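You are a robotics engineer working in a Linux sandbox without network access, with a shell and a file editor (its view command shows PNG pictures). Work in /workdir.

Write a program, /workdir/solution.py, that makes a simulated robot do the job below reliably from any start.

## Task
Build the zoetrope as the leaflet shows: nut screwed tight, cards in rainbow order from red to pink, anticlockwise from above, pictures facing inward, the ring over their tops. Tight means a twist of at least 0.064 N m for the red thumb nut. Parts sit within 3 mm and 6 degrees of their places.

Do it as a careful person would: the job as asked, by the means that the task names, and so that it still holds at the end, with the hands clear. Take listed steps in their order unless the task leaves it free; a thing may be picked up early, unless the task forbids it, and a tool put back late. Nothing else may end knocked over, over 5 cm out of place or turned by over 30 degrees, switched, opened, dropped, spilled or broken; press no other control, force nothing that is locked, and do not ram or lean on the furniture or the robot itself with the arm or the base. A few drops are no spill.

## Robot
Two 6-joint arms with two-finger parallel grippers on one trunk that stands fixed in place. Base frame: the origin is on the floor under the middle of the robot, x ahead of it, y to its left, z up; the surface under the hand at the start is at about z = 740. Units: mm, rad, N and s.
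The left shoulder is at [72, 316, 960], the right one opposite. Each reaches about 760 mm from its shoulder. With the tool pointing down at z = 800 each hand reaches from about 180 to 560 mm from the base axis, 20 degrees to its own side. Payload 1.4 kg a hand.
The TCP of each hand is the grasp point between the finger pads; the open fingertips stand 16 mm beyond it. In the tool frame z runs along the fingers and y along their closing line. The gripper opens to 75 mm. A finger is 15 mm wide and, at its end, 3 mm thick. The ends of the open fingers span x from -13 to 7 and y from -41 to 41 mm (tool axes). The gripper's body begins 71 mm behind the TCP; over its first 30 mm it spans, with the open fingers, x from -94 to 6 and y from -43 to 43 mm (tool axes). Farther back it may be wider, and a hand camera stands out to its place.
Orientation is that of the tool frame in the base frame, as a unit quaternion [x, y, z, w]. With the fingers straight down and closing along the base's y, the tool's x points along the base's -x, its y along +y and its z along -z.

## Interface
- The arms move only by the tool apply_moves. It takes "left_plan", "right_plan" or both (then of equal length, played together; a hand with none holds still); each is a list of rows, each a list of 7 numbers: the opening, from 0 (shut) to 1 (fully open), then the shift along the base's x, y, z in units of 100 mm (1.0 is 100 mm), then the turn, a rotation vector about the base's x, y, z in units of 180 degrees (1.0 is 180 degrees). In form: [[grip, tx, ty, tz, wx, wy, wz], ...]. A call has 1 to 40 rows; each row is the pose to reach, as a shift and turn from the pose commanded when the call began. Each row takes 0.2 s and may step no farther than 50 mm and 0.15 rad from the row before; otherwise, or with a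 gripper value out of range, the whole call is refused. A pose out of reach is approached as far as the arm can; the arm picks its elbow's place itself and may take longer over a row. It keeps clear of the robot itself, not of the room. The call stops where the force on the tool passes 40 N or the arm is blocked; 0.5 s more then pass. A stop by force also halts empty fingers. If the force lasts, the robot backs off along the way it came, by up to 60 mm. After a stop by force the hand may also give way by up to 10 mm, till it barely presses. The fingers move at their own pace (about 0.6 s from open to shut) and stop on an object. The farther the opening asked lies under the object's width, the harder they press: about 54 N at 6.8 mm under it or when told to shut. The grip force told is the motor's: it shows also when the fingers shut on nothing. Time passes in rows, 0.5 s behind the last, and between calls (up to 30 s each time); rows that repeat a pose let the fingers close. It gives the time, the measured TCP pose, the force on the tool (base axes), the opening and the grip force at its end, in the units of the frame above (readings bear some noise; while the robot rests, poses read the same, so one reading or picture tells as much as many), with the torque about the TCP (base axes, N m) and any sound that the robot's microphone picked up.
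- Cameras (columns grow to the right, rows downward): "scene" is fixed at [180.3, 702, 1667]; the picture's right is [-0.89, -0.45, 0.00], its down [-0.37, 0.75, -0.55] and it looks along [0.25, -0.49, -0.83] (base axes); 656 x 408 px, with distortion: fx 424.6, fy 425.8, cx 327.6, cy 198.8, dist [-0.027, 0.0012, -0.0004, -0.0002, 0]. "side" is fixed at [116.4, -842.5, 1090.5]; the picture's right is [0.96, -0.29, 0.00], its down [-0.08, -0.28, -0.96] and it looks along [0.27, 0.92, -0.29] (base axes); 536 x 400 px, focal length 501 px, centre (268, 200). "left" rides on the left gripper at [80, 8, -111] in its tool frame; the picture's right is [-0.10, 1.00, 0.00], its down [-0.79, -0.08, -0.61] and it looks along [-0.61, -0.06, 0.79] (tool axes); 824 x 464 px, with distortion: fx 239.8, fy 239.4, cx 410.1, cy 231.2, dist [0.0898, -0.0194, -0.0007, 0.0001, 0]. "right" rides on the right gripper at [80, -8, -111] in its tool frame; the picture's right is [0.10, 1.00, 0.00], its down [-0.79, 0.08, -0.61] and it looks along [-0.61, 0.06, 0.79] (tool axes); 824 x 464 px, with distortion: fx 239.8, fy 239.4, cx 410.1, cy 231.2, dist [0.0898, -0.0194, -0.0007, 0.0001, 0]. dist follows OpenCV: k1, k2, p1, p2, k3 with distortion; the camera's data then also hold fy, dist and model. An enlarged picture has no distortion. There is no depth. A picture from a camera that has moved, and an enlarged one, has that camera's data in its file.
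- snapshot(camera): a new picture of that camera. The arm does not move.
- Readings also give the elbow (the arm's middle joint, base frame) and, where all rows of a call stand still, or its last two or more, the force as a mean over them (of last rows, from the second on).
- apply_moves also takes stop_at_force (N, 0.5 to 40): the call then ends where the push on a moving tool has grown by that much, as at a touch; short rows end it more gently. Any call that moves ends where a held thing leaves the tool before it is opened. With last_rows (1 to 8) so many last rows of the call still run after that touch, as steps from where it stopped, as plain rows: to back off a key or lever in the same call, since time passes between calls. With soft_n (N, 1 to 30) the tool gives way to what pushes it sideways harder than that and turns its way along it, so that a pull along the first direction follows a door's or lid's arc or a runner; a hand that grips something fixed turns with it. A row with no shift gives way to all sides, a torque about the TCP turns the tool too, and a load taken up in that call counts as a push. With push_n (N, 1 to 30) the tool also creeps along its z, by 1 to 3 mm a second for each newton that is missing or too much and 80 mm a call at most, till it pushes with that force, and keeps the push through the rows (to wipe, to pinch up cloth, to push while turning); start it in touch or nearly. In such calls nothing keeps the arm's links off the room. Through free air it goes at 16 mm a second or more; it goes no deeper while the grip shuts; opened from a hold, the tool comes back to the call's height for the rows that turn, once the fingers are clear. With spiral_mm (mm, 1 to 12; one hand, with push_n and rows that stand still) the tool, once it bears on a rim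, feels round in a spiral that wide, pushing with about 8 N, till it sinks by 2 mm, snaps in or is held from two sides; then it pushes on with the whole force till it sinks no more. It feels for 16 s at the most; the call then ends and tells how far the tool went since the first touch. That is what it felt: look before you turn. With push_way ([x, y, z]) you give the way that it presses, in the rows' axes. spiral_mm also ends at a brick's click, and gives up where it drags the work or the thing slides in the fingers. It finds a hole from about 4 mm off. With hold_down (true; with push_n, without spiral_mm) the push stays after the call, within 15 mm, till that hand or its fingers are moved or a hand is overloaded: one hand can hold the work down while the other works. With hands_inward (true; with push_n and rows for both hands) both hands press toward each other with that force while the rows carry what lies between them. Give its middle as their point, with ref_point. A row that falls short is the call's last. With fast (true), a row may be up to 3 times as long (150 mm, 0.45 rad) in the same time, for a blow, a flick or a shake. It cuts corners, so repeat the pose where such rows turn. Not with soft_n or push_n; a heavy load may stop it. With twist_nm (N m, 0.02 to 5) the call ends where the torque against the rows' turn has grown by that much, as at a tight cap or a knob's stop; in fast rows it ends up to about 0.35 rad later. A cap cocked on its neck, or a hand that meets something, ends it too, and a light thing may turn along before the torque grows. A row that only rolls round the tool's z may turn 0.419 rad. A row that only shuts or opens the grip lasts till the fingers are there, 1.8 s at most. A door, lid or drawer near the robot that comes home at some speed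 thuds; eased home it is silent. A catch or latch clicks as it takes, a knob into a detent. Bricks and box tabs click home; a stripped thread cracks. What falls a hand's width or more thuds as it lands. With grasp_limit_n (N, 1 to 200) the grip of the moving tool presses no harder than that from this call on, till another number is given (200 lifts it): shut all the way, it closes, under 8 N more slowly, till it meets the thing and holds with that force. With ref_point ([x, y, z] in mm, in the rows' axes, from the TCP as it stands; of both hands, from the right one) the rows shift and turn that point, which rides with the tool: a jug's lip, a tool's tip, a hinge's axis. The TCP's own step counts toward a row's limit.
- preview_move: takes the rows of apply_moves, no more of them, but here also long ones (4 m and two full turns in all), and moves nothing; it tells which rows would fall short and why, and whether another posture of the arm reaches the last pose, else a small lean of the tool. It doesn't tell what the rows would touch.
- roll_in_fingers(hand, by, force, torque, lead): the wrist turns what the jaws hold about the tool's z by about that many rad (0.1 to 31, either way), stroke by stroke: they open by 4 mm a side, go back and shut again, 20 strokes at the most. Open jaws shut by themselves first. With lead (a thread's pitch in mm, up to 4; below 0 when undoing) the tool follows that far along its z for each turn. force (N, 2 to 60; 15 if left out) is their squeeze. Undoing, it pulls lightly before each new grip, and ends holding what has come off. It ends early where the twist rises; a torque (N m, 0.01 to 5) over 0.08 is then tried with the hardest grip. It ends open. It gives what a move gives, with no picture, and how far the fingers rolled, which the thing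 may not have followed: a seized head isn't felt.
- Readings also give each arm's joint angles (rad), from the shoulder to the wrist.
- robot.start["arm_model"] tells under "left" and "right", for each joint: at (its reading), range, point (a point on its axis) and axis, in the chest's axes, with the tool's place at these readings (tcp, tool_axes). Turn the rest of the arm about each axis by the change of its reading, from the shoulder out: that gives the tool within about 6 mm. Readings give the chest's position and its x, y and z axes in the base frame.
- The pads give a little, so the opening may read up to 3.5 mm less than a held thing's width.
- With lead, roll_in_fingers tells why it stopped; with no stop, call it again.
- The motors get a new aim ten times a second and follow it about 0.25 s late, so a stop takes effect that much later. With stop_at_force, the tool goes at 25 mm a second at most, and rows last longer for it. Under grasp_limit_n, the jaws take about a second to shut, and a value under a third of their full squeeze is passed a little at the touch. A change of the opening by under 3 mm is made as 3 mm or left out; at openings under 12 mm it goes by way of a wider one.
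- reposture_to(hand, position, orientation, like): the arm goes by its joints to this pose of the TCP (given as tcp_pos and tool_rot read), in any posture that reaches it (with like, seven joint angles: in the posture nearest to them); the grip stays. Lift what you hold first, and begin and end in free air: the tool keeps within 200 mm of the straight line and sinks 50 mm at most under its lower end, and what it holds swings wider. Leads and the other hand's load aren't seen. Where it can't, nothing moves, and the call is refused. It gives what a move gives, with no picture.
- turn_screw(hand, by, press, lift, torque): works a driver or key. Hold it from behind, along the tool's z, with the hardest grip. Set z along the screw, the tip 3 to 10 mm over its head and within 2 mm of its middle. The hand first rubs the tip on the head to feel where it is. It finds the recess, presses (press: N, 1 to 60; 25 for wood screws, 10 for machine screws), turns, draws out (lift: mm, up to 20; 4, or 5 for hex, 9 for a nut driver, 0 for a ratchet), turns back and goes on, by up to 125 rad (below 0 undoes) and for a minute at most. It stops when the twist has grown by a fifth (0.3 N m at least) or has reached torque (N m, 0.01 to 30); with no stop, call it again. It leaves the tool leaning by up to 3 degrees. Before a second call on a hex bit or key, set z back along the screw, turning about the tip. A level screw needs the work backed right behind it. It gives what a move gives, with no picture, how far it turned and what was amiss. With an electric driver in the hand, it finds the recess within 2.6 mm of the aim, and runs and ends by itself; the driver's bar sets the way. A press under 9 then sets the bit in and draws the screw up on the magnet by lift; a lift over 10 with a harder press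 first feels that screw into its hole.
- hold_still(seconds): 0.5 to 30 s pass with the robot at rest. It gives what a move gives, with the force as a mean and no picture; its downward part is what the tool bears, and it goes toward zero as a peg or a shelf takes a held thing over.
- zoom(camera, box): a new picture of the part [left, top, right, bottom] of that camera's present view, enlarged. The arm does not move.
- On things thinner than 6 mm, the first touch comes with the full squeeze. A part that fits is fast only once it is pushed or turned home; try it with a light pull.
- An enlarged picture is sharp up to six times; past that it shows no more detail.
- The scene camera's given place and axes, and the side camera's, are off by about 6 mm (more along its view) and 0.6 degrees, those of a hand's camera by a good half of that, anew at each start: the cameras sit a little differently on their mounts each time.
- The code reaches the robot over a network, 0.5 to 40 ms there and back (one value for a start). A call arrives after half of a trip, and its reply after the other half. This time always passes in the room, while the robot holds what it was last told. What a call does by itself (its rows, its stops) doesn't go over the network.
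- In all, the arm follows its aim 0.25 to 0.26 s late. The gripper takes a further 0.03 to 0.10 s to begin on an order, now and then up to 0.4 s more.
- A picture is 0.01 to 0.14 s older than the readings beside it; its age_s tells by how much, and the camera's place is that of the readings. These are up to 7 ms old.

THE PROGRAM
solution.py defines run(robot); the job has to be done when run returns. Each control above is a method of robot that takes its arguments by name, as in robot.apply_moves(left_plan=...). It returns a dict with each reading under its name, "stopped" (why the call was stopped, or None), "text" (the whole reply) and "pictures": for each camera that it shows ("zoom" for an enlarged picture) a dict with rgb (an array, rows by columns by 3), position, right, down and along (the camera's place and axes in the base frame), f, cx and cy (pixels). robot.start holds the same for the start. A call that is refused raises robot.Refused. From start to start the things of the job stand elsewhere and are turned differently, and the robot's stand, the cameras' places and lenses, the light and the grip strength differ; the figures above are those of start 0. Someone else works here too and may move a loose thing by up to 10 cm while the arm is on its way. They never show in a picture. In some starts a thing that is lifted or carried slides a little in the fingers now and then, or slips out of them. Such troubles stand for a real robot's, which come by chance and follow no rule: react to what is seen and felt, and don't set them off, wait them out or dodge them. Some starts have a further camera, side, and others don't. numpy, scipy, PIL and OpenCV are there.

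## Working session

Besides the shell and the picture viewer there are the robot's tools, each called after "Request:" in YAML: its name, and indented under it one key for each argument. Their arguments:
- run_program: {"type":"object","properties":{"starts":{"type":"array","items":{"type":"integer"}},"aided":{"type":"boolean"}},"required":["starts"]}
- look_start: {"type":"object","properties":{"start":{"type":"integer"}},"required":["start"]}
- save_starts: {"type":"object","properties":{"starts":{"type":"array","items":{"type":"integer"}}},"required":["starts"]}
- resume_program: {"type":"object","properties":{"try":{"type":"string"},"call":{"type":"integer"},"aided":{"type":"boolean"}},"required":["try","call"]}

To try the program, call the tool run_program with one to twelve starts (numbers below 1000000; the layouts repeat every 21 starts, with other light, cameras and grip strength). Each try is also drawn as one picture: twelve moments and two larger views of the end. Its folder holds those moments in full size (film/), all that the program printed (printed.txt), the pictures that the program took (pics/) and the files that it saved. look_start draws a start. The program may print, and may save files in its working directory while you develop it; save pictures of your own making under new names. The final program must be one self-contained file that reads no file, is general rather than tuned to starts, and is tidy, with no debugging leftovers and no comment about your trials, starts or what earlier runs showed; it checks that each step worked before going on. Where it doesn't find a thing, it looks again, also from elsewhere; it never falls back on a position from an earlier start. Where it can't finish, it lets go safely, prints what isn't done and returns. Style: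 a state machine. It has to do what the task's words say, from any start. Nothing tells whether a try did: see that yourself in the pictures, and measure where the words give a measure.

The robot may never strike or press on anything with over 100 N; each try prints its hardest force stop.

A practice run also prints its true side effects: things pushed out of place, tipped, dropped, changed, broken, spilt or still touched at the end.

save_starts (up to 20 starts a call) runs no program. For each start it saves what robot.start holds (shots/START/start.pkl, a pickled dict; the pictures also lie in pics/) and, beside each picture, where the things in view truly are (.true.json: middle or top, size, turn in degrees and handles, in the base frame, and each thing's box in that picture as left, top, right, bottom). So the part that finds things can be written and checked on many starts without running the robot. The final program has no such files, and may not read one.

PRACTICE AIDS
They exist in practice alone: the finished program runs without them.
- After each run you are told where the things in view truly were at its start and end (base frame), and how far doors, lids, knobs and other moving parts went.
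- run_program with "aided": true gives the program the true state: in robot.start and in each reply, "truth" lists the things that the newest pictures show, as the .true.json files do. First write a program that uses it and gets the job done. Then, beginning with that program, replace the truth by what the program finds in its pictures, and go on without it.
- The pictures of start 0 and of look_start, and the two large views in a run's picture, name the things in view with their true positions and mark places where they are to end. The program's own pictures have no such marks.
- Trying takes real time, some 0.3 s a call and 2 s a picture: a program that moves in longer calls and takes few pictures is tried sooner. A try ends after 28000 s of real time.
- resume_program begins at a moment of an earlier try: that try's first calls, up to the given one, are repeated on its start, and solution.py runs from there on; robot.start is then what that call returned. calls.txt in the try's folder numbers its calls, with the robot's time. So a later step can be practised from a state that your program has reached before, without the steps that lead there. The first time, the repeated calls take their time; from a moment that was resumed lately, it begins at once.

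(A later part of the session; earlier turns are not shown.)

```bash
cd /workdir && cat src/00_head.py src/10_arm.py
```

```text
"""Builds the zoetrope of the leaflet with two soft arms and their hand cameras.

The program surveys the table, calibrates both arms on what it sees, and then runs a
state machine through the leaflet's steps. Every pick and every fit is aimed by a
close look and checked afterwards. Units are mm, rad and N, in the base frame.
"""
import collections
import contextlib
import functools
import itertools
import math

import cv2
import numpy as np
from scipy.optimize import linear_sum_assignment
from scipy.spatial import ConvexHull

DEG = math.pi / 180
TABLE = 740.0
UP = np.array([0.0, 0.0, 1.0])


class Trouble(Exception):
    """A step did not work out."""


# A fit or a plan that has nothing to go on ends in a ValueError.
MISHAPS = (Trouble, ValueError)


# ---------------------------------------------------------------- rigid motions

def turn(vector):
    """Rotation matrix of a rotation vector."""
    return cv2.Rodrigues(np.array(vector, float))[0]


def turn_vector(matrix):
    """Rotation vector of a rotation matrix."""
    axis = np.array([matrix[2, 1] - matrix[1, 2], matrix[0, 2] - matrix[2, 0],
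                     matrix[1, 0] - matrix[0, 1]]) / 2
    sine, cosine = np.linalg.norm(axis), (np.trace(matrix) - 1) / 2
    if sine < 1e-4 and cosine < 0:
        return cv2.Rodrigues(np.array(matrix))[0].ravel()
    return axis * (math.atan2(sine, cosine) / sine) if sine > 1e-12 else axis


def frame(position=(0, 0, 0), rotation=None):
    """4 x 4 pose from a position and a rotation matrix."""
    pose = np.eye(4)
    pose[:3, 3] = position
    if rotation is not None:
        pose[:3, :3] = rotation
    return pose


def upright(x, y, z=TABLE, yaw=0.0):
    return frame((x, y, z), turn((0, 0, yaw)))


def inverse(pose):
    return np.linalg.inv(pose)


def carry(pose, points):
    """Points given in a frame, as seen from outside it."""
    return np.asarray(points, float) @ pose[:3, :3].T + pose[:3, 3]


def shifted(pose, shift):
    return frame(shift) @ pose


def raised(pose, height):
    return shifted(pose, height * UP)


def tipped(point, angle):
    """A turn about the line along x through a point."""
    return frame(point, turn((angle, 0, 0))) @ frame(-np.asarray(point))


def nudge(step):
    """Pose of a small motion given as shift and rotation vector."""
    return frame(step[:3], turn(step[3:6]))


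def into_frame(pose):
    """Matrix that turns a small motion of a frame into one of a frame at `pose` within it."""
    rotation, skew = pose[:3, :3].T, np.cross(np.eye(3), pose[:3, 3])
    return np.block([[rotation, -rotation @ skew], [np.zeros((3, 3)), rotation]])


def difference(start, end):
    """Shift and rotation vector from one pose to another, in the outer axes."""
    return np.r_[end[:3, 3] - start[:3, 3], turn_vector(end[:3, :3] @ start[:3, :3].T)]


def blend(start, end, share):
    step = difference(start, end) * share
    return frame(start[:3, 3] + step[:3], turn(step[3:]) @ start[:3, :3])


def heading(vector):
    return math.atan2(vector[1], vector[0])


def wrap(angle, period=2 * math.pi):
    return (angle + period / 2) % period - period / 2


def apart(a, b):
    """Level distance between two points."""
    return math.hypot(a[0] - b[0], a[1] - b[1])


def lean(pose):
    """Angle between a frame's z and the vertical."""
    return math.acos(min(1.0, pose[2, 2]))


def level(pose, z=None):
    """The upright pose nearest to another."""
    return upright(*pose[:2, 3], pose[2, 3] if z is None else z, heading(pose[:3, 0]))


def tool_axes(facing, tilt=0.0, roll=0.0):
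    """Fingers down with the camera looking along `facing`, tips tilted that way, then rolled."""
    return turn((0, 0, facing)) @ turn((0, -tilt, 0)) @ turn((0, 0, roll)) @ np.diag([-1.0, 1, -1])


# ---------------------------------------------------------------- the hand's shape

TIP = 16.0
PAD_X = -1.0
FULL_OPENING = 75.0


class Hull:
    """A convex solid that tells how far points are outside it."""

    def __init__(self, corners):
        self.corners = np.array(corners, float)
        self.planes = np.unique(ConvexHull(self.corners).equations.round(4), axis=0)

    def distance(self, points):
        return (points @ self.planes[:, :-1].T + self.planes[:, -1]).max(-1)

    def hides(self, eye, points, margin):
        """Which points are behind the solid, grown by a margin, for an eye outside it."""
        start, end = (p @ self.planes[:, :-1].T + self.planes[:, -1] - margin for p in (eye, points))
        crossing = start / (start - end + 1e-9)
        enters = np.where(start > 0, np.where(end < 0, crossing, 1), 0).max(-1)
        return enters < np.where((start <= 0) & (end > 0), crossing, 1).min(-1)


def box_corners(*spans):
    return np.array(list(itertools.product(*spans)), float)


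FINGERTIPS = box_corners((-7.1, 5.5), (0,), (TIP,))


def finger_corners(opening):
    """Corner sets of the tips and roots of both fingers, in the tool frame."""
    sections = [(TIP, -7.1, 2.9), (-11.2, -30.0, 7.8), (-58.0, -70.0, 28.0)]
    levels = [box_corners((back, 5.5), (opening / 2, opening / 2 + thick), (z,))
              for z, back, thick in sections]
    return [np.vstack(levels[i:i + 2]) * (1, side, 1) for side in (-1, 1) for i in (0, 1)]


def body_corners(opening):
    wide = max(45.0, opening / 2 + 30)
    return box_corners((-94, 7), (-wide, wide), (-101, -57))


@functools.lru_cache(maxsize=None)
def hand_solids(opening):
    """The hand as convex solids: fingers, body, wrist, camera and its bar."""
    rest = [box_corners((-90, 0), (-45, 45), (-260, -100)),
            box_corners((62, 108), (-24, 24), (-140, -96)),
            box_corners((0, 70), (-14, 14), (-130, -108))]
    return [Hull(c) for c in finger_corners(opening) + [body_corners(opening)] + rest]


# ---------------------------------------------------------------- one arm

JOINTS = [0, 1, 3, 4, 5, 6]
STRAIGHT_ELBOW, LEAST_ELBOW = 14 * DEG, 28 * DEG
# Spread of the calibration terms: joint zeros, mount shift and turn, sag, camera turn, tool shift.
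FAULT_SPREAD = np.r_[[2 * DEG] * 6, [8.0] * 3, [1 * DEG] * 3, [0.5 * DEG] * 3,
                     [0.35 * DEG] * 3, [1.0] * 3]
USUAL_SAG = np.array([0.2, 0.6, 0.5]) * DEG
JOINT_STIFFNESS = np.array([400, 400, 400, 10, 10, 10]) * 1000.0


def quaternion_matrix(quaternion):
    x, y, z, w = np.array(quaternion, float) / np.linalg.norm(quaternion)
    skew = np.array([[0, -z, y], [z, 0, -x], [-y, x, 0]])
    return np.eye(3) + 2 * w * skew + 2 * skew @ skew


def nearest_rotation(matrix):
    u, _, vt = np.linalg.svd(np.array(matrix, float))
    return u @ vt


class Arm:
    """Kinematics, calibration, motion and camera of one arm.

    `chain` gives poses as the robot reads them, `tool` where the fingers truly are.
    """

    def __init__(self, robot, name):
        self.robot, self.name = robot, name
        model, chest = robot.start["arm_model"][name], np.array(robot.start["chest position"])
        self.zero = np.array(model["at"])[JOINTS]
        self.limits = np.array(model["range"])[JOINTS] + (0.03, -0.03)
        self.pivots = np.array(model["point"])[JOINTS] + chest
        self.axes = np.array(model["axis"])[JOINTS]
        self.axes /= np.linalg.norm(self.axes, axis=1)[:, None]
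        self.home = frame(model["tcp"] + chest, nearest_rotation(model["tool_axes"]).T)
        self.base = self.pivots[0]
        self.side = math.copysign(1, self.base[1])
        self.faults, self.inward = np.zeros(len(FAULT_SPREAD)), 0.0
        self.read(robot.start)
        self.aim, self.grip, self.unsure = self.joints.copy(), self.opening, False
        self.lens = Picture(robot.start["pictures"][name])
        self.mount = inverse(self.chain(self.joints)[0]) @ self.lens.read_pose
        self.camera_shift = np.zeros(3)
        self.load, self.hold, self.firm, self.way_out, self.parked = None, None, True, None, False
        self.table_tone = np.array([0.1, 0.24, 4.9])

    # -- kinematics

    def chain(self, joints):
        """Tool pose, joint axes and joint points of the ideal arm."""
        pose, axes, pivots = np.eye(4), [], []
        for axis, pivot, angle in zip(self.axes, self.pivots, joints - self.zero):
            axes.append(pose[:3, :3] @ axis)
            pivots.append(carry(pose, pivot))
            rotation = turn(axis * angle)
            pose = pose @ frame(pivot - rotation @ pivot, rotation)
        return pose @ self.home, np.array(axes), np.array(pivots)

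    def tool(self, joints, faults=None):
        """True tool pose at these joint readings."""
        faults = self.faults if faults is None else faults
        pivots = self.chain(joints)[2]
        outward = pivots[1, :2] - self.base[:2]
        levers = (pivots[5, :2] - pivots[1:4, :2]) @ outward / np.linalg.norm(outward)
        bent = joints + faults[:6] + np.r_[0, (USUAL_SAG + faults[12:15]) * levers / 400, 0, 0]
        mounting = frame(self.base) @ nudge(faults[6:12]) @ frame(-self.base)
        return mounting @ self.chain(bent)[0] @ frame(faults[18:21])

    def camera_in_tool(self, faults=None):
        faults = self.faults if faults is None else faults
        return frame(TIP * UP, turn(faults[15:18])) @ shifted(self.mount, self.camera_shift - TIP * UP)

    def note_pitch(self):
        """Notes how much farther inward the tool of the stretched arm points than it reads."""
        joints = np.array([0, 55, 40, 80, 90, 0]) * DEG
        ideal, axes, _ = self.chain(joints)
        self.inward = max(0.0, difference(ideal, self.tool(joints))[3:] @ axes[3])

    def clamp(self, joints):
        """Readings short of the joints' stops, which elbow and wrist meet the sooner the more the tool points inward."""
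        joints = np.clip(joints, *self.limits.T)
        joints[2] = max(joints[2], LEAST_ELBOW + self.inward)
        joints[3] = min(joints[3], self.limits[3, 1] - self.inward * (1 + 0.35 / (joints[2] - STRAIGHT_ELBOW)))
        return joints

    def solve(self, pose, seed=None, as_read=False):
        """Joint readings that bring the tool to a pose, or None where it is out of reach."""
        joints = self.first_guess(pose) if seed is None else seed.copy()
        weights = np.array([1, 1, 1, 200, 200, 200.0])
        last = np.inf
        for count in range(30):
            ideal, axes, pivots = self.chain(joints)
            error = difference(ideal if as_read else self.tool(joints), pose) * weights
            size = np.linalg.norm(error)
            if size < 0.02:
                return joints
            if count > 5 and size > 0.9 * last:
                break
            last = size
            jacobian = np.vstack([np.cross(axes, ideal[:3, 3] - pivots).T, axes.T]) * weights[:, None]
            step = np.linalg.solve(jacobian.T @ jacobian + 9 * np.eye(6), jacobian.T @ error)
            joints = joints + step * min(1, 0.5 / np.abs(step).max())
            joints = joints if as_read else self.clamp(joints)
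        return joints if as_read else None

    def first_guess(self, pose):
        wrist = carry(pose, (-44, 0, -200))
        joints = np.array([heading(wrist - self.base) * self.axes[0, 2], 0.6, 1.3, 1.0, math.pi / 2, 0])
        ideal, axes, _ = self.chain(joints)
        rest = ideal[:3, :3].T @ pose[:3, :3]
        roll = math.atan2(rest[1, 0] - rest[0, 1], rest[0, 0] + rest[1, 1])
        joints[5] = np.clip(roll * np.sign(axes[5] @ ideal[:3, 2]), -2, 2)
        return joints

    def bearing(self, point):
        return heading(np.asarray(point)[:2] - self.base[:2])

    def distance(self, point):
        return apart(point, self.base)

    def polar(self, bearing, radius, z, tilt=0.0, roll=0.0, swivel=0.0):
        """A tool pose given round the arm's base; `swivel` turns the tilted tool about the vertical."""
        position = (self.base[0] + radius * math.cos(bearing), self.base[1] + radius * math.sin(bearing), z)
        return frame(position, tool_axes(bearing + swivel, tilt, roll))

    # -- readings

    def read(self, reply):
        name = self.name
        pose = frame(reply[name + "_tcp_pos"], quaternion_matrix(reply[name + "_tool_rot"]))
        self.joints = self.solve(pose, np.array(reply[name + "_joint angles"])[JOINTS], as_read=True)
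        self.opening = reply[name + "_opening"]

    @property
    def pose(self):
        return self.tool(self.joints)

    @property
    def aimed(self):
        return self.tool(self.aim)

    # -- motion

    def play(self, path, grip=None, **options):
        """Runs through joint readings, one a row. Tells whether a twist that was asked for stopped it."""
        self.grip = self.grip if grip is None else grip
        for first in range(0, len(path), 40):
            part, origin = path[first:first + 40], self.chain(self.aim)[0]
            steps = [difference(origin, self.chain(joints)[0]) for joints in part]
            rows = [[min(1.0, self.grip / FULL_OPENING), *(s[:3] / 100), *(s[3:] / math.pi)] for s in steps]
            try:
                reply = self.robot.apply_moves(**{self.name + "_plan": np.array(rows).tolist()}, **options)
            except self.robot.Refused as refusal:
                raise Trouble(f"a move of the {self.name} arm was refused: {refusal}") from None
            self.read(reply)
            self.aim = (self.joints if reply["stopped"] else part[-1]).copy()
            if reply["stopped"] and "twist_nm" in options and "torque" in reply["stopped"]:
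                return True
            if reply["stopped"]:
                self.unsure = True
                raise Trouble(f"the {self.name} arm was stopped: {reply['stopped']}")
        return False

    def paced(self, start, along, count):
        """At least `count` rows along a path from share 0 to 1, eased at both ends."""
        count = max(1, math.ceil(count))
        while True:
            times = np.arange(1, count + 1) / count
            path = [along(t - 0.3 * math.sin(2 * math.pi * t) / (2 * math.pi)) for t in times]
            poses = [self.chain(joints)[0] for joints in [start] + path]
            steps = np.array([difference(a, b) for a, b in zip(poses, poses[1:])])
            if np.linalg.norm(steps[:, :3], axis=1).max() < 48 and np.linalg.norm(steps[:, 3:], axis=1).max() < 0.145:
                return path
            if count > 200:
                raise Trouble(f"the {self.name} arm has no smooth way")
            count = math.ceil(count * 1.2)

    def following(self, poses, seed=None):
        """Joint readings for tool poses that lie close to each other."""
        path = [self.aim if seed is None else seed]
        for pose in poses:
            path.append(self.solve(pose, path[-1]))
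            if path[-1] is None:
                raise Trouble(f"the {self.name} arm cannot reach along its way")
        return path[1:]

    def line(self, goal, pace):
        """Rows of a straight move from the aimed pose; `pace` is in mm a row."""
        start, step = self.aimed, difference(self.aimed, goal)
        count = 1.3 * max(np.linalg.norm(step[:3]) / pace, np.linalg.norm(step[3:]) / min(0.12, pace / 100))
        return self.paced(self.aim, lambda share: self.following([blend(start, goal, share)])[0], count)

    def move(self, goal, pace=12.0, grip=None):
        self.play(self.line(goal, pace), grip)

    def move_by(self, shift, pace=8.0, grip=None):
        self.move(shifted(self.aimed, shift), pace, grip)

    def back_out(self, pace=8.0):
        """Leaves the work by the way that was noted for it."""
        self.move(self.tool(self.within_reach(self.way_out, self.aim)), pace)

    def steer(self, goal, pace=8.0):
        """Moves so that the tool itself, which trails its aim, comes to a pose."""
        step, aimed = difference(self.pose, goal), self.aimed
        self.move(frame(aimed[:3, 3] + step[:3], turn(step[3:]) @ aimed[:3, :3]), pace)

    def settle(self, goal, within=0.8):
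        for _ in range(3):
            step = difference(self.pose, goal)
            if np.linalg.norm(step[:3]) < within and np.linalg.norm(step[3:]) < within * DEG:
                return
            self.steer(goal)

    def swivel(self, axis, in_tool, start, end, pace, grip=None, **options):
        """Turns about the z of a frame, which lies at `in_tool` in the tool; `pace` is in rad a row."""
        angles = np.linspace(start, end, math.ceil(abs(end - start) / pace) + 1)
        poses = [axis @ upright(0, 0, 0, angle) @ inverse(in_tool) for angle in angles]
        approach = self.line(poses[0], 8.0)
        return self.play(approach + self.following(poses[1:], approach[-1]), grip, **options)

    def pressing(self, joints, force):
        """The aim at which the soft joints, held at these readings, press the fingertips on with a force."""
        pose, axes, pivots = self.chain(joints)
        return joints + np.cross(axes, carry(pose, TIP * UP) - pivots) @ force / JOINT_STIFFNESS

    @property
    def astray(self):
        """How far the tool is from its aim."""
        return math.dist(self.pose[:3, 3], self.aimed[:3, 3])

    @property
    def held_up(self):
        """How far the tool stands above its aim."""
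        return self.pose[2, 3] - self.aimed[2, 3]

    def within_reach(self, pose, seed=None):
        """Joint readings for a pose, tilted outward and then drawn toward the base as far as the reach demands."""
        inward = np.r_[self.base[:2] - pose[:2, 3], 0] / self.distance(pose[:3, 3])
        for tilt, pull in [(tilt, 0) for tilt in range(0, 21, 3)] + [(21, pull) for pull in range(0, 260, 15)]:
            rotation = turn(np.cross(UP, inward) * tilt * DEG) @ pose[:3, :3]
            joints = self.solve(frame(pose[:3, 3] + pull * inward, rotation), seed)
            if joints is not None:
                return joints
        return self.aim if seed is None else seed

    def above(self, joints, height):
        pose = self.tool(joints)
        return self.within_reach(raised(pose, height - pose[2, 3]), joints) if height > pose[2, 3] else joints

    def through(self, stations, pace=38.0):
        """Rows from the aimed joint readings by way of others."""
        path = [self.aim]
        for station in stations:
            start = path[-1]
            step = difference(self.chain(start)[0], self.chain(station)[0])
            count = 1.3 * max(np.linalg.norm(step[:3]) / pace, np.linalg.norm(step[3:]) / 0.14,
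                              abs(station[2] - start[2]) / 0.1)
            if count > 0.01:
                path += self.paced(start, lambda share: start + share * (station - start), count + 1)
        return path[1:]

    def go_through(self, stations, grip=None):
        """Moves through free air by way of joint readings and comes to rest, where an unsure aim shows again."""
        self.play(self.through(stations) + stations[-1:] * 2, grip)
        for _ in range(2):
            if self.unsure or self.astray > 6:
                self.play([self.aim] * 4)
        if self.unsure or self.astray > 12:
            self.aim, self.unsure = self.joints.copy(), self.load is not None

    def set_grip(self, opening, **options):
        self.play([self.aim], opening, **options)

    # -- camera

    def snapshot(self):
        return self.placed(self.robot.snapshot(camera=self.name)["pictures"][self.name])

    def close_up(self, points):
        """An enlarged picture that holds these points."""
        seen = carry(inverse(self.pose @ self.camera_in_tool()), points)
        pixels = self.lens.pixels(seen)
        size = np.array([self.lens.width, self.lens.height], float)
        half = size / 2 * np.clip((np.ptp(pixels, axis=0) / size).max(), 1 / 6, 0.8)
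        middle = np.clip((pixels.min(0) + pixels.max(0)) / 2, half, size - half)
        box = [int(v) for v in np.r_[middle - half, middle + half].round()]
        return self.placed(self.robot.zoom(camera=self.name, box=box)["pictures"]["zoom"])

    def placed(self, data):
        picture = Picture(data)
        picture.arm, picture.opening = self, self.opening
        picture.joints = self.solve(picture.read_pose @ inverse(self.mount), self.joints, as_read=True)
        picture.locate()
        return picture
```

```bash
cd /workdir && cat src/55_hands.py
```

```text
# ---------------------------------------------------------------- taking, setting down and dragging

ALL_TILTS = (0, 10, 20, 30, 38, 44, 52, 60)
SWIVELS = (0, 20, -20, 40, -40, 60, -60, 80, -80, 100, -100)
# Radius and height of the far edge by which a part is dragged, the part's weight, and the table's friction.
DRAG_EDGES = {"collar": (10.4, 11.7, 0.4), "nut": (13.0, 13.5, 0.2), "turntable": (15.6, 39.6, 3.5)}
FRICTION = 0.35
# For pushing a rack: the opening, and how far the TCP is from the rack's middle line and over the table.
PUSH_SPAN, PUSH_BEHIND, PUSH_HEIGHT = 66, RACK_SIZE[1] / 2 + 15.5, 22.0
PUSH_TILTS, PUSH_PLAYS = (20, 30, 37, 10), (8, 5, 2)


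def pinch(point, facing, tilt):
    """The tool pose whose pads close on an upright line, with the fingertips down at a point of it."""
    rotation = tool_axes(facing, tilt)
    middle = rotation @ (PAD_X, 0, TIP - 6)
    lowest = (FINGERTIPS @ rotation.T)[:, 2].min()
    return frame(point - np.array([middle[0], middle[1], lowest]), rotation)


def pinches(arm, thing, pose, tilts):
    """Tool poses that take a thing standing at a pose, the plainest first."""
    point, bearing = carry(pose, thing.kind.floor * UP), arm.bearing(pose[:3, 3])
    if thing.colour:
        return [pinch(point, heading(pose[:3, 0]) + back, tilt * DEG) for tilt in tilts for back in (0, math.pi)]
    options = [(bearing + swivel * DEG, tilt * DEG) for tilt, swivel in
               sorted(itertools.product(tilts, SWIVELS), key=lambda option: option[0] + abs(option[1]) / 5)]
    if thing.name == "ring":
        return [pinch(carry(upright(*point, facing), (-5.5, side * 69, 0)), facing, tilt)
                for facing, tilt in options for side in (-1, 1)]
    return [pinch(point, facing, tilt) for facing, tilt in options]


def backed(tool, thing):
    """A tool pose round a thing, drawn back along the fingers until they are well over it."""
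    return tool @ frame(-max(28.0, thing.kind.height - thing.kind.floor + 16) / -tool[2, 2] * UP)


def span(thing):
    """The opening with which the fingers go round a thing."""
    return thing.kind.width + 18


def grips(arm, thing):
    return max(1.2, thing.kind.width - 5) < arm.opening < thing.kind.width + 3


class Grasp:
    """A way for an arm to take a thing. `hold` is the thing's pose in the tool.

    A card that is too far for an upright hand is tipped toward the arm by `lean`. Beyond
    the play in its slot the rack rocks with it, and the card then sticks in the slot.
    """

    def __init__(self, arm, thing, hold, lean=0.0):
        self.arm, self.thing, self.hold, self.lean = arm, thing, hold, lean
        self.opening = span(thing) + 24 * math.tan(lean)

    def stations(self, pose):
        """The tool's poses over a thing that stands at a pose, round it, shut on it, and lifted with it."""
        toward, play = np.sign(carry(inverse(pose), self.arm.base)[1]), min(self.lean, RACK_PLAY)
        held = (level(pose) @ tipped((0, toward * RACK_SIZE[1] / 2, -RACK_FLOOR), toward * (play - self.lean))
                @ tipped(7 * UP, -toward * play))
        shut, middle = held @ inverse(self.hold), (self.thing.kind.floor + 10) * UP
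        round_it = shifted(shut, carry(pose, middle) - carry(held, middle))
        return backed(round_it, self.thing), round_it, shut, shifted(shut, 25 * held[:3, 2])

    @property
    def slipped(self):
        """Whether the thing has slid or turned far from this hold."""
        step = difference(*(hold @ frame((self.thing.kind.floor + 6) * UP) for hold in (self.hold, self.arm.hold)))
        return np.linalg.norm(step[:3]) > 10 or np.linalg.norm(step[3:]) > 12 * DEG

    def hauling(self, goal):
        """The tool's poses as it draws what the thing stands on to a pose, and takes the lean out on the way."""
        handle, base = self.thing, self.thing.group[0]
        shares = np.linspace(0, 1, 10 + int(apart(base.place, goal[:3, 3]) / 4))
        return [raised(Grasp(self.arm, handle, self.hold, (1 - share) * self.lean).stations(
            blend(base.pose, goal, share) @ inverse(base.pose) @ handle.pose)[2], 2) for share in shares]


class Push:
    """A way to push a rack toward a place, round a bend. The open fingertips come down `play` behind it."""

    def __init__(self, place, bend, tilt=0.0, play=0.0):
        self.place, self.bend, self.tilt, self.play = place, bend, tilt, play

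    def course(self, pose):
        """The rack's poses on its way from a pose. It always moves across its length."""
        length = carry(inverse(pose @ upright(0, 0, 0, self.bend / 2)), self.place)[1]
        return [pose @ upright(0, 0, 0, share * self.bend / 2) @ upright(0, share * length, 0, share * self.bend / 2)
                for share in np.linspace(0, 1, 3 + int(abs(length) / 4))]

    def stations(self, pose):
        """The tool's poses over its start, at it, along the course, and clear of the rack."""
        course, way = self.course(pose), np.sign(carry(inverse(pose), self.place)[1])
        touch = frame((0, -way * PUSH_BEHIND, PUSH_HEIGHT), tool_axes(way * math.pi / 2, self.tilt))
        back = shifted(touch, (0, -way * self.play, 0))
        return [raised(pose @ back, 30), pose @ back, *(rack @ touch for rack in course), raised(course[-1] @ back, 30)]


class Hands(Bench):
    """What the hands do with the things."""

    # -- choosing

    def workable(self, arm, poses, opening, obstacles):
        """Whether the hand reaches these poses and is clear of everything. An empty hand plans with more to spare."""
        reach, roll, headroom, gap = (2, 1 * DEG, -3, 1) if arm.load else (9, 6 * DEG, 2, 5)
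        solids, joints = hand_solids(round(opening)), None
        if any(self.headroom(solids, pose) < headroom for pose in poses):
            return False
        for pose in poses:
            outward = (pose[:3, 3] - arm.base) * (1, 1, 0) / arm.distance(pose[:3, 3])
            joints = arm.solve(shifted(pose, reach * outward), joints)
            if joints is None or abs(joints[5]) > arm.limits[5, 1] - roll:
                return False
        return all(self.gap(solids, pose, obstacles) > gap for pose in poses)

    def grasps(self, arm, thing, pose, tilts, obstacles, leans=(0,)):
        """The workable ways to take a thing that stands at a pose, each with the least lean that it needs."""
        if arm.distance(pose[:3, 3]) < 740 + thing.kind.inner:
            for tool in pinches(arm, thing, pose, tilts):
                for lean in leans:
                    grasp = Grasp(arm, thing, inverse(tool) @ pose, lean * DEG)
                    if self.workable(arm, grasp.stations(pose), grasp.opening, obstacles):
                        yield grasp
                        break

    def setting(self, arm, thing, hold, place, lift, obstacles):
        """A pose at a place in which the arm can set a thing down from a height, or None."""
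        facing = heading(-inverse(hold)[:3, 0])
        for swivel in SWIVELS:
            pose = upright(*place, arm.bearing(place) + swivel * DEG - facing)
            tool = pose @ inverse(hold)
            if self.workable(arm, (raised(tool, lift), tool), span(thing), obstacles):
                return pose
        return None

    def distinct_grasps(self, arms, thing, pose, tilts, obstacles):
        """Of the grasps that hold a round thing alike, the plainest."""
        for arm in arms:
            known = []
            for grasp in self.grasps(arm, thing, pose, tilts, obstacles):
                key = np.r_[grasp.hold[:3, 2], grasp.hold[1, 3] / 100]
                if all(np.linalg.norm(key - other) > 0.05 for other in known):
                    known.append(key)
                    yield grasp

    def reaching(self, grasps, place, lift, obstacles):
        """The first of the grasps with which the thing can be set down at a place, or None."""
        return next((grasp for grasp in grasps
                     if self.setting(grasp.arm, grasp.thing, grasp.hold, place, lift, obstacles) is not None), None)

    @staticmethod
    def elbow_room(thing, place, obstacles):
        """How far a round thing at a place is from the obstacles."""
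        return np.linalg.norm(obstacles[:, :2] - place[:2], axis=1).min() - thing.kind.outer

    # -- taking and setting down

    def close_on(self, grasp, squeeze=200):
        """Goes to a thing, looks until it is right over it and shuts the fingers on it. Returns the pose that would lift it."""
        arm, thing = grasp.arm, grasp.thing
        self.travel(arm, grasp.stations(thing.pose)[0], grasp.opening + 8)
        for _ in range(3):
            arm.way_out, round_it, shut, lifted = grasp.stations(self.sight(arm, thing))
            miss = apart(arm.pose[:3, 3], arm.way_out[:3, 3])
            arm.grip = grasp.opening + 8 * (miss > 5)
            arm.steer(arm.way_out)
            if miss < 5:
                break
        arm.steer(round_it)
        if arm.held_up > 6:
            raise Trouble(f"the fingers came down on something at the {thing.label}")
        arm.settle(round_it)
        if math.dist(round_it[:3, 3], shut[:3, 3]) > 1:
            arm.steer(shut, 4.0)
            arm.set_grip(0, grasp_limit_n=15)
        arm.set_grip(0, grasp_limit_n=squeeze)
        self.check_width(arm, thing)
        return lifted

    @staticmethod
    def check_width(arm, thing):
        if not grips(arm, thing):
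            raise Trouble(f"the {thing.label} is not between the fingers")

    def pick(self, grasp):
        arm, thing = grasp.arm, grasp.thing
        arm.way_out = self.close_on(grasp)
        thing.leave()
        arm.load, arm.hold = thing, grasp.hold
        if not thing.colour:
            arm.hold = inverse(arm.pose) @ upright(*thing.place, heading(-arm.pose[:3, 0]))
            arm.hold[1, 3] = grasp.hold[1, 3]
        arm.steer(arm.way_out, 4.0)
        self.check_width(arm, thing)
        if not thing.colour:
            self.look_at_load(arm)

    @staticmethod
    def release(arm):
        """Opens the fingers and draws them back."""
        thing, arm.load = arm.load, None
        thing.move_to(level(arm.pose @ arm.hold))
        arm.way_out = backed(arm.pose, thing)
        arm.set_grip(span(thing) - 4)
        arm.back_out()

    def set_down(self, arm, place):
        """Stands the load on the table and keeps hold of it."""
        thing = arm.load
        pose = self.setting(arm, thing, arm.hold, place, 20, self.obstacles())
        if pose is None:
            raise Trouble(f"the {thing.label} cannot be set down")
        self.travel(arm, raised(pose, 20) @ inverse(arm.hold))
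        with contextlib.suppress(Trouble):
            self.look_at_load(arm)
        arm.way_out = arm.aimed
        arm.steer(raised(pose, -2) @ inverse(arm.hold), 5.0)

    def put(self, arm, place):
        thing = arm.load
        self.set_down(arm, place)
        self.release(arm)
        thing.move_to(thing.resting)
        if not thing.colour:
            self.follow(arm, thing)

    def regrip(self, grasp, place):
        """Stands a held card on the table between the loosened fingers, and takes it as was meant."""
        arm = grasp.arm
        self.set_down(arm, place)
        for _ in range(2):
            tool = level(arm.pose @ arm.hold, TABLE) @ inverse(grasp.hold)
            arm.set_grip(8)
            arm.steer(tool, 4.0)
            arm.set_grip(0)
            arm.hold, arm.way_out = grasp.hold, raised(tool, 20)
            with contextlib.suppress(Trouble):
                self.look_at_load(arm, REGRIPPED)
        arm.back_out()

    # -- dragging

    def hook(self, arm, thing, shift, obstacles):
        """The tool's pose, from the thing's place, for dragging it with a finger's back on its far edge, or None."""
        radius, height, _ = DRAG_EDGES[thing.name]
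        edge = thing.resting[:3, 3] - radius * shift / np.linalg.norm(shift) + height * UP
        shares = np.linspace(0, 1, 2 + int(np.linalg.norm(shift) / 15))
        if all(self.elbow_room(thing, thing.place + share * shift, obstacles) > 6 for share in shares[1:]):
            for tilt, roll in itertools.product((50, 55, 60), (90, -90)):
                rotation = tool_axes(heading(-shift), tilt * DEG, roll * DEG)
                tool = frame(edge - rotation @ (-3.5, -4.4 * np.sign(rotation[2, 1]), TIP - 9), rotation)
                poses = [shifted(tool, share * shift) for share in shares]
                if self.workable(arm, poses + [raised(poses[0], 22), raised(poses[-1], 22)], 4, obstacles):
                    return shifted(tool, -thing.resting[:3, 3])
        return None

    def drag(self, arm, thing, hook, shift):
        """Draws a thing over the table toward the arm."""
        self.travel(arm, raised(shifted(hook, thing.place), 22), 0)
        self.confirm(arm, thing)
        tool, arm.way_out = shifted(hook, thing.place), arm.aimed
        arm.steer(raised(tool, 3))
        arm.settle(raised(tool, 1.5))
        path = arm.following(shifted(tool, share * shift) for share in np.linspace(0, 1, 2 + int(np.linalg.norm(shift) / 4)))
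        weight, ramp = DRAG_EDGES[thing.name][2], np.linspace(0.25, 1, 4)
        press = 1.5 + 0.6 * weight
        force = FRICTION * (weight + press) * shift / np.linalg.norm(shift) - press * UP
        arm.way_out = raised(shifted(tool, shift), 22)
        arm.play([arm.pressing(path[0], share * force) for share in ramp] + [arm.pressing(j, force) for j in path]
                 + [arm.pressing(path[-1], share * force) for share in ramp[::-1]] + path[-1:])
        arm.back_out()
        thing.move_to(shifted(thing.pose, shift))
        self.follow(arm, thing, 12.0)

    # -- hauling and pushing

    def can_haul(self, grasp, goal, obstacles):
        poses = grasp.hauling(goal)
        return self.workable(grasp.arm, poses[::-4] + [backed(poses[-1], grasp.thing)], span(grasp.thing), obstacles)

    def haul(self, grasp, goal):
        """Slides a rack or the stand to a pose by something that stands on it."""
        arm, handle = grasp.arm, grasp.thing
        self.close_on(grasp)
        poses = grasp.hauling(goal)
        try:
            arm.play(arm.following(poses))
            arm.steer(poses[-1], 2.0)
        finally:
            handle.move_to(level(arm.pose @ grasp.hold, handle.place[2]))
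            arm.way_out = backed(arm.pose, handle)
        arm.set_grip(span(handle))
        arm.back_out()

    def pushes(self, arm, pose, home, obstacles, plays):
        """The workable ways to push a rack from a pose toward its home, first those that also turn it back."""
        place, most = home[:3, 3], apart(pose[:3, 3], home[:3, 3]) / RACK_SIZE[0]
        yaw = np.clip(wrap(heading(home[:3, 0]) - heading(pose[:3, 0])), -most, most)
        misses = {bend: apart(Push(place, bend).course(pose)[-1][:3, 3], place) for bend in (yaw, yaw / 2, 0.0)}
        for play, bend, tilt in itertools.product(plays, misses, PUSH_TILTS):
            push = Push(place, bend, tilt * DEG, play)
            poses = push.stations(pose)
            if misses[bend] <= max(25, misses[0.0]) and self.workable(arm, poses[:1] + poses[1:-2:8] + poses[-2:],
                                                                      PUSH_SPAN, obstacles):
                yield push

    def push(self, arm, rack, push):
        self.travel(arm, push.stations(rack.pose)[0], PUSH_SPAN)
        self.confirm(arm, rack)
        arm.way_out, start, *course, clear = push.stations(rack.pose)
        arm.steer(arm.way_out)
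        arm.steer(start)
        if arm.held_up > 6:
            raise Trouble("the fingers came down on something at the rack")
        arm.play(arm.following([blend(start, course[0], 0.5)] + course + course[-1:]))
        rack.move_to(push.course(rack.pose)[-3])
        arm.way_out = clear
        arm.back_out()
        self.follow(arm, rack, 12.0)
```

```bash
cd /workdir && cat src/58_workshop.py; cat tmp/t80.py; cat dev/lite.py
```

```text
# ---------------------------------------------------------------- the stack, and bringing parts to it

# Heights over the table at which the parts come to rest on the spindle, in the order of their mounting.
SPINDLE_SEATS = (40.0, 52.0, 92.0, 104.5)
TURNTABLE_SEAT, UPPER_COLLAR_SEAT, NUT_SEAT = SPINDLE_SEATS[1:]
CARD_TOP = TURNTABLE_SEAT + DISC_TOP - SLOT_DEPTH + CARD_SIZE[2]
RING_SEAT = 128.7
MOUNTING_TILTS = {"collar": (0, 10, 20, 30), "turntable": (20, 30), "nut": (0,), "ring": (0, 10)}
CARD_TILTS, PULLING_LEANS, HAULING_LEANS = (0, 12, 24), (0, 3), range(0, 40, 4)
DRUM = lathe((72, 70), (72, CARD_TOP))
# How far from its place a rack may be left.
RACK_LEEWAY = 36
CARD_ORDER = ("blue", "teal", "green", "yellow", "purple", "pink", "red", "orange")
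CARD_DIP = 8 * DEG
# How far from its base an arm can mount a part, and draw a card, at best.
MOUNTING_REACH, CARD_REACH = {"collar": 650, "turntable": 650, "nut": 445, "ring": 535}, 585
# How far from an arm's base the stack may stand for it to put the cards in.
SERVING_REACH = 470


def card_tool(mouth, hold, along, across, height, dip):
    """The tool pose that has a card's corner on the camera's side at a place in a slot, and lowest by `dip`."""
    corner = math.copysign(CARD_SIZE[0] / 2, hold[0, 0])
    place = (corner - math.copysign(1, corner) * along, across, height)
    return mouth @ frame(place, turn((0, math.copysign(dip, corner), 0))) @ frame((-corner, 0, 0)) @ inverse(hold)


class Workshop(Hands):
    """Knows what has been built, and gets each further part into a hand that can mount it."""

    site, first_slot = None, 0

    def part(self, name):
        return self.named(name)[0]

    @property
    def stack(self):
        return self.part("stand").group if self.room is not None else []

    @property
    def anchor(self):
        """The part of the stack that is best seen."""
        if not self.waiting_cards():
            return self.part("nut")
        return self.part("turntable" if self.part("turntable") in self.stack else "stand")

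    def axis(self, height):
        """The point of the spindle at a height over the table."""
        return carry(self.part("stand").pose, height * UP)

    def loose(self, *names):
        """The parts of these kinds that are still to be mounted: one in hand first, then the nearest."""
        return sorted((thing for thing in self.things if thing.name in names and thing not in self.stack),
                      key=lambda thing: (not self.holder(thing), apart(thing.place, self.axis(0))))

    def waiting_cards(self):
        return sorted(self.loose("card"), key=lambda card: CARD_ORDER.index(card.colour))

    def look_at_stack(self, arm):
        self.confirm(arm, self.anchor)

    # -- the round parts

    def choose_site(self):
        """A place for the stand that both arms reach and that few things are near."""
        left, right = self.arms
        racks = np.vstack([rack.surface + (left.base - rack.place) * max(0, 1 - reach / left.distance(rack.place))
                           for rack in self.named("rack") for reach in (510, 999)])
        parts = self.loose(*MOUNTING_TILTS)

        def cost(place):
            room = np.linalg.norm(racks[:, :2] - place[:2], axis=1).min()
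            gaps = [apart(place, thing.place) - thing.kind.outer for thing in parts]
            return (3 * max(0, left.distance(place) - 420) + 50 * max(0, left.distance(place) - MOUNTING_REACH["nut"] + 10)
                    + 2 * max(0, right.distance(place) - 500) + 10 * max(0, 105 - room) + max(0, 150 - room)
                    + sum(60 * (gap < 80) + 25 * (gap < 120) for gap in gaps) + 0.2 * left.distance(place))

        self.site = min((place for place in self.places(70, 2) if 370 < place[0] < 530 and -40 < place[1] < 220), key=cost)

    def outlook(self, thing):
        """Obstacles round a part at the time when it is mounted, those apart from the stack, and the stack's place."""
        stand, beside = self.part("stand"), self.obstacles([thing, *self.stack])
        middle = self.site if self.off_site() else stand.place
        shapes = [stand.kind.surface]
        if thing.name != "turntable" and not (len(self.stack) == 1 and thing is self.loose("collar")[0]):
            shapes.append(KINDS["turntable"].surface + TURNTABLE_SEAT * UP)
        if thing.name == "ring":
            shapes.append(DRUM)
        return np.vstack([beside, np.vstack(shapes) + middle]), beside, middle

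    def off_site(self):
        """Whether the stand is away from its site and can still be carried there."""
        return len(self.stack) <= 2 and (self.site is None or apart(self.part("stand").place, self.site) > 12)

    def mounting(self, thing, pose):
        """A grasp that mounts a part which lies at a pose, or None."""
        around, beside, middle = self.outlook(thing)
        if self.elbow_room(thing, pose[:3, 3], around) < 10:
            return None
        seat, lift = (RING_SEAT, 29) if thing.name == "ring" else (UPPER_COLLAR_SEAT, 36)
        arms = [arm for arm in self.nearest_arms(pose[:3, 3]) if arm.distance(middle) < MOUNTING_REACH[thing.name]]
        grasps = self.distinct_grasps(arms, thing, pose, MOUNTING_TILTS[thing.name], around)
        return self.reaching(grasps, middle + seat * UP, lift, beside)

    def prepare(self, thing):
        """Brings a part to where it can be taken for mounting, and returns the grasp for that."""
        for _ in range(5):
            grasp = self.mounting(thing, thing.resting)
            if grasp:
                return grasp
            self.bring(thing)
        raise Trouble(f"the {thing.label} cannot be made ready")

    def fetch(self, thing):
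        """Gets a part firmly into a hand for mounting, and returns that arm."""
        self.set_aside(thing if self.holder(thing) and self.holder(thing).firm else None)
        if not self.holder(thing):
            self.pick(self.prepare(thing))
        return self.holder(thing)

    def takings(self, thing, pose):
        """All ways to take a part that lies at a pose."""
        return self.distinct_grasps(self.nearest_arms(pose[:3, 3]), thing, pose, ALL_TILTS, self.obstacles(thing.group))

    def free_places(self, thing, obstacles):
        """Places where a part can lie, the nearest first."""
        return sorted((place for place in self.places(max(CARD_SIZE[2] if thing.colour else thing.kind.outer, 30) + 5)
                       if self.elbow_room(thing, place, obstacles) > 25), key=lambda place: apart(place, thing.place))

    def bring(self, thing):
        """Carries a part to a place from which it can be mounted, else nearer to one."""
        grasps, around = list(self.takings(thing, thing.resting)), self.obstacles([thing])
        if not grasps:
            return self.draw_near(thing)
        places = [place for place in self.free_places(thing, np.vstack([around, self.outlook(thing)[0]]))
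                  if apart(place, thing.place) > 15]

        def suits(place):
            outward = (place - self.nearest_arms(place)[0].base) * (0.03, 0.03, 0)
            return self.mounting(thing, frame(place + outward)) and self.mounting(thing, frame(place))

        def remoteness(place):
            return max(arm.distance(place) for arm in self.arms)

        halfway = sorted((place for place in places if remoteness(place) < remoteness(thing.place) - 30), key=remoteness)
        for place in itertools.chain(filter(suits, places), halfway):
            grasp = self.reaching(grasps, place, 20, around)
            if grasp:
                self.pick(grasp)
                return self.put(grasp.arm, place)
        raise Trouble(f"there is no better place for the {thing.label}")

    def draw_near(self, thing):
        """Drags a part by the shortest way to where a hand can take it."""
        arm, around = self.nearest_arms(thing.place)[0], self.obstacles([thing])
        for length, aside in itertools.product(range(30, 150, 15) if thing.name in DRAG_EDGES else (), (0, 20, -20, 40, -40)):
            shift = turn((0, 0, arm.bearing(thing.place) + aside * DEG)) @ (-length, 0, 0)
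            hook = self.hook(arm, thing, shift, around)
            if hook is not None and any(self.takings(thing, shifted(thing.resting, 0.7 * shift))):
                return self.drag(arm, thing, hook, shift)
        raise Trouble(f"the {thing.label} is out of reach")

    def room_for_load(self, arm, *holds):
        """The nearest free place at which a hand can set its load down with each of these holds."""
        around = self.obstacles()
        for place in self.free_places(arm.load, around):
            if all(self.setting(arm, arm.load, hold, place, 20, around) is not None for hold in holds):
                return place
        raise Trouble(f"there is no room to set the {arm.load.label} down")

    def set_aside(self, keep=None):
        """Sets down whatever a hand holds but `keep`."""
        for arm in self.arms:
            if arm.load and arm.load is not keep:
                self.put(arm, self.room_for_load(arm, arm.hold))

    # -- the cards

    def slot_of(self, card):
        """The mouth of the slot that a card belongs in, in the turntable's frame."""
        return slot_pose(self.first_slot + list(RAINBOW).index(card.colour))

    def mouth(self, card, spin=0.0):
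        """The same in the room, with the turntable turned on by an angle."""
        return self.part("turntable").pose @ upright(0, 0, 0, spin) @ self.slot_of(card)

    def card_grasps(self, card):
        """The ways to draw a card out of its slot, the upright ones first."""
        return sorted(self.grasps(self.nearest_arms(card.place)[0], card, level(card.pose), CARD_TILTS,
                                  self.obstacles([card]), (0,) if card in self.stack else PULLING_LEANS),
                      key=lambda grasp: grasp.lean)

    def serving(self, grasps, spin=0.0):
        """The first of the grasps that brings its card into its slot, or None."""
        beside = self.obstacles(self.stack)
        for grasp in grasps:
            mouth = self.mouth(grasp.thing, spin)
            poses = [card_tool(mouth, grasp.hold, 2.5, across, 20, CARD_DIP) for across in (-25, 0)]
            home = card_tool(mouth, grasp.hold, 0, 0, -SLOT_DEPTH, 0)
            if self.workable(grasp.arm, poses + [home, home @ frame(-20 * UP)], 14, beside):
                return grasp
        return None

    def served_in_a_row(self, choices, spin):
        """How many of the next cards, each with its choice of grasps, go in with the turntable turned by an angle."""
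        return len(list(itertools.takewhile(lambda grasps: self.serving(grasps, spin), choices)))

    # -- racks that are too far

    def rack_goals(self, arm, rack, home):
        """Poses in which a rack's cards can be drawn and from which it can be pushed home, the nearest first."""
        cards = [card for card in self.waiting_cards() if card in rack.group]
        now, later = self.obstacles(rack.group), np.vstack([self.obstacles([rack] + self.named("card")), DRUM + self.axis(0)])
        toward = np.sign(carry(inverse(home), arm.base)[1])
        outward = (rack.place - arm.base) * (8, 8, 0) / arm.distance(rack.place)
        options = itertools.product(range(-40, 41, 10), range(-24, 200, 6), (0, 7, -7, 14, -14, 21, -21))
        for along, across, yaw in sorted(options, key=lambda o: o[0] ** 2 / 50 + abs(o[1]) + abs(o[2])):
            goal = home @ upright(0, 0, 0, yaw * DEG) @ frame((along, toward * across, 0))
            poses = [shifted(goal, outward) @ inverse(rack.pose) @ card.pose for card in cards]
            if (all(arm.distance(pose[:3, 3]) < CARD_REACH for pose in poses)
                    and all(self.gap(rack.kind.solids, blend(rack.pose, goal, share), now) > 8
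                            for share in np.linspace(1, 0.2, 5))
                    and all(any(self.grasps(arm, card, pose, CARD_TILTS, now if card is cards[0] else later,
                                            PULLING_LEANS[-1:])) for card, pose in zip(cards, poses))
                    and (math.hypot(along, across) < RACK_LEEWAY - 3
                         or any(self.pushes(arm, goal, home, later, PUSH_PLAYS[:1])))):
                yield goal

    def draw_rack(self, rack, home):
        """Hauls a rack by the card that has to lean least, to where all its cards can be drawn. Tells whether it could."""
        arm, around = self.nearest_arms(rack.place)[0], self.obstacles(rack.group)
        handles = sorted((grasp for card in rack.group[1:]
                          for grasp in self.grasps(arm, card, card.pose, CARD_TILTS, around, HAULING_LEANS)),
                         key=lambda grasp: grasp.lean + apart(grasp.thing.place, rack.place) / 1000)
        for goal in self.rack_goals(arm, rack, home) if handles else ():
            for grasp in handles:
                if self.can_haul(grasp, goal, around):
                    self.haul(grasp, goal)
                    self.confirm(arm, rack)
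                    return True
        return False

    def make_room(self, rack):
        """Hauls the stack away from a rack, by the turntable's hub."""
        stand, turntable, arm = self.part("stand"), self.part("turntable"), self.nearest_arms(rack.place)[0]
        around = self.obstacles([thing for thing in self.stack if not thing.colour])
        grasps = list(self.grasps(arm, turntable, turntable.resting, (0, 10), around))
        places = [place for place in self.places(70, 2) if arm.distance(place) < SERVING_REACH
                  and apart(place, stand.place) < 120 and apart(place, rack.place) > apart(stand.place, rack.place) + 15
                  and all(self.elbow_room(turntable, place + share * (stand.place - place), around) > 50 - 60 * share
                          for share in (0, 0.3, 0.6))]
        for place, grasp in itertools.product(sorted(places, key=lambda place: -apart(place, rack.place)), grasps):
            goal = upright(*place, heading(stand.pose[:3, 0]))
            if self.can_haul(grasp, goal, around):
                self.haul(grasp, goal)
                return self.look_at_stack(arm)
        raise Trouble("a rack cannot be brought within reach")
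import sys; sys.path.insert(0,'/workdir/dev')
from lite import *
np.set_printoptions(precision=2,suppress=True)
R=Run('048_start80')
for ck in (339,628):
    job=thaw(open(R.d+'/ck_%04d.pkl'%ck,'rb').read(),Fake(R.st)); shop=job.shop
    rack,home=list(job.homes.items())[0]; arm=shop.arms[0]
    obs=np.vstack([shop.obstacles([rack] + shop.named("card")), DRUM + shop.axis(0)])
    for p in shop.pushes(arm,rack.pose,home,obs,PUSH_PLAYS):
        e=p.course(rack.pose)[-1]; print(ck,p.bend/DEG,p.tilt/DEG,p.play,apart(e[:3,3],home[:3,3]),heading(e[:3,0])/DEG)
"""light replay: pictures on demand"""
import sys,re; sys.path.insert(0,'/workdir/dev')
from off import *
import off
class Run:
    def __init__(s,name):
        s.name=name; s.d='/workdir/runs/'+name
        s.st,s.log=pickle.load(open(s.d+'/calls.pkl','rb')); s.trace=open(s.d+'/trace.txt').read()
        files=[f for f in sorted(glob.glob(s.d+'/pics/*.png'),key=lambda f:int(os.path.basename(f).split('_')[0])) if not os.path.basename(f).startswith('000_')]
        ns=[i+1 for i,l in enumerate(s.log) if l[0] in('zoom','snapshot')]
        s.cks=sorted(int(f[-8:-4]) for f in glob.glob(s.d+'/ck_*.pkl'))
        first=int(re.search(r'\[(?:call )?(\d+)',s.trace)[1]); s.n0=0
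        if s.cks and s.cks[-1]>len(s.log): s.n0=int(open(s.d+'/n0').read())
        s.files=dict(zip([n+s.n0 for n in ns],files[len(files)-len(ns):]))
    def job(s,n):
        ck=max(c for c in s.cks if c<n)
        return thaw(open(s.d+'/ck_%04d.pkl'%ck,'rb').read(),Fake(s.st))
    def pic(s,n,job):
        name,kw,rep=s.log[n-1-s.n0]; arm=[a for a in job.shop.arms if a.name==kw['camera']][0]
        arm.read(next(l[2] for l in s.log[n-1-s.n0::-1] if l[0]=='apply_moves' and kw['camera']+'_plan' in l[1]))
        data=dict(rep['pictures']['zoom' if name=='zoom' else kw['camera']]); data['rgb']=cv2.imread(s.files[n])[...,::-1]
        return arm.placed(data)
    def calls(s,pattern): return [int(x) for x in re.findall(r'\[(\d+)\] '+pattern,s.trace)]
COL='(?:red|orange|yellow|green|teal|blue|purple|pink)'
```

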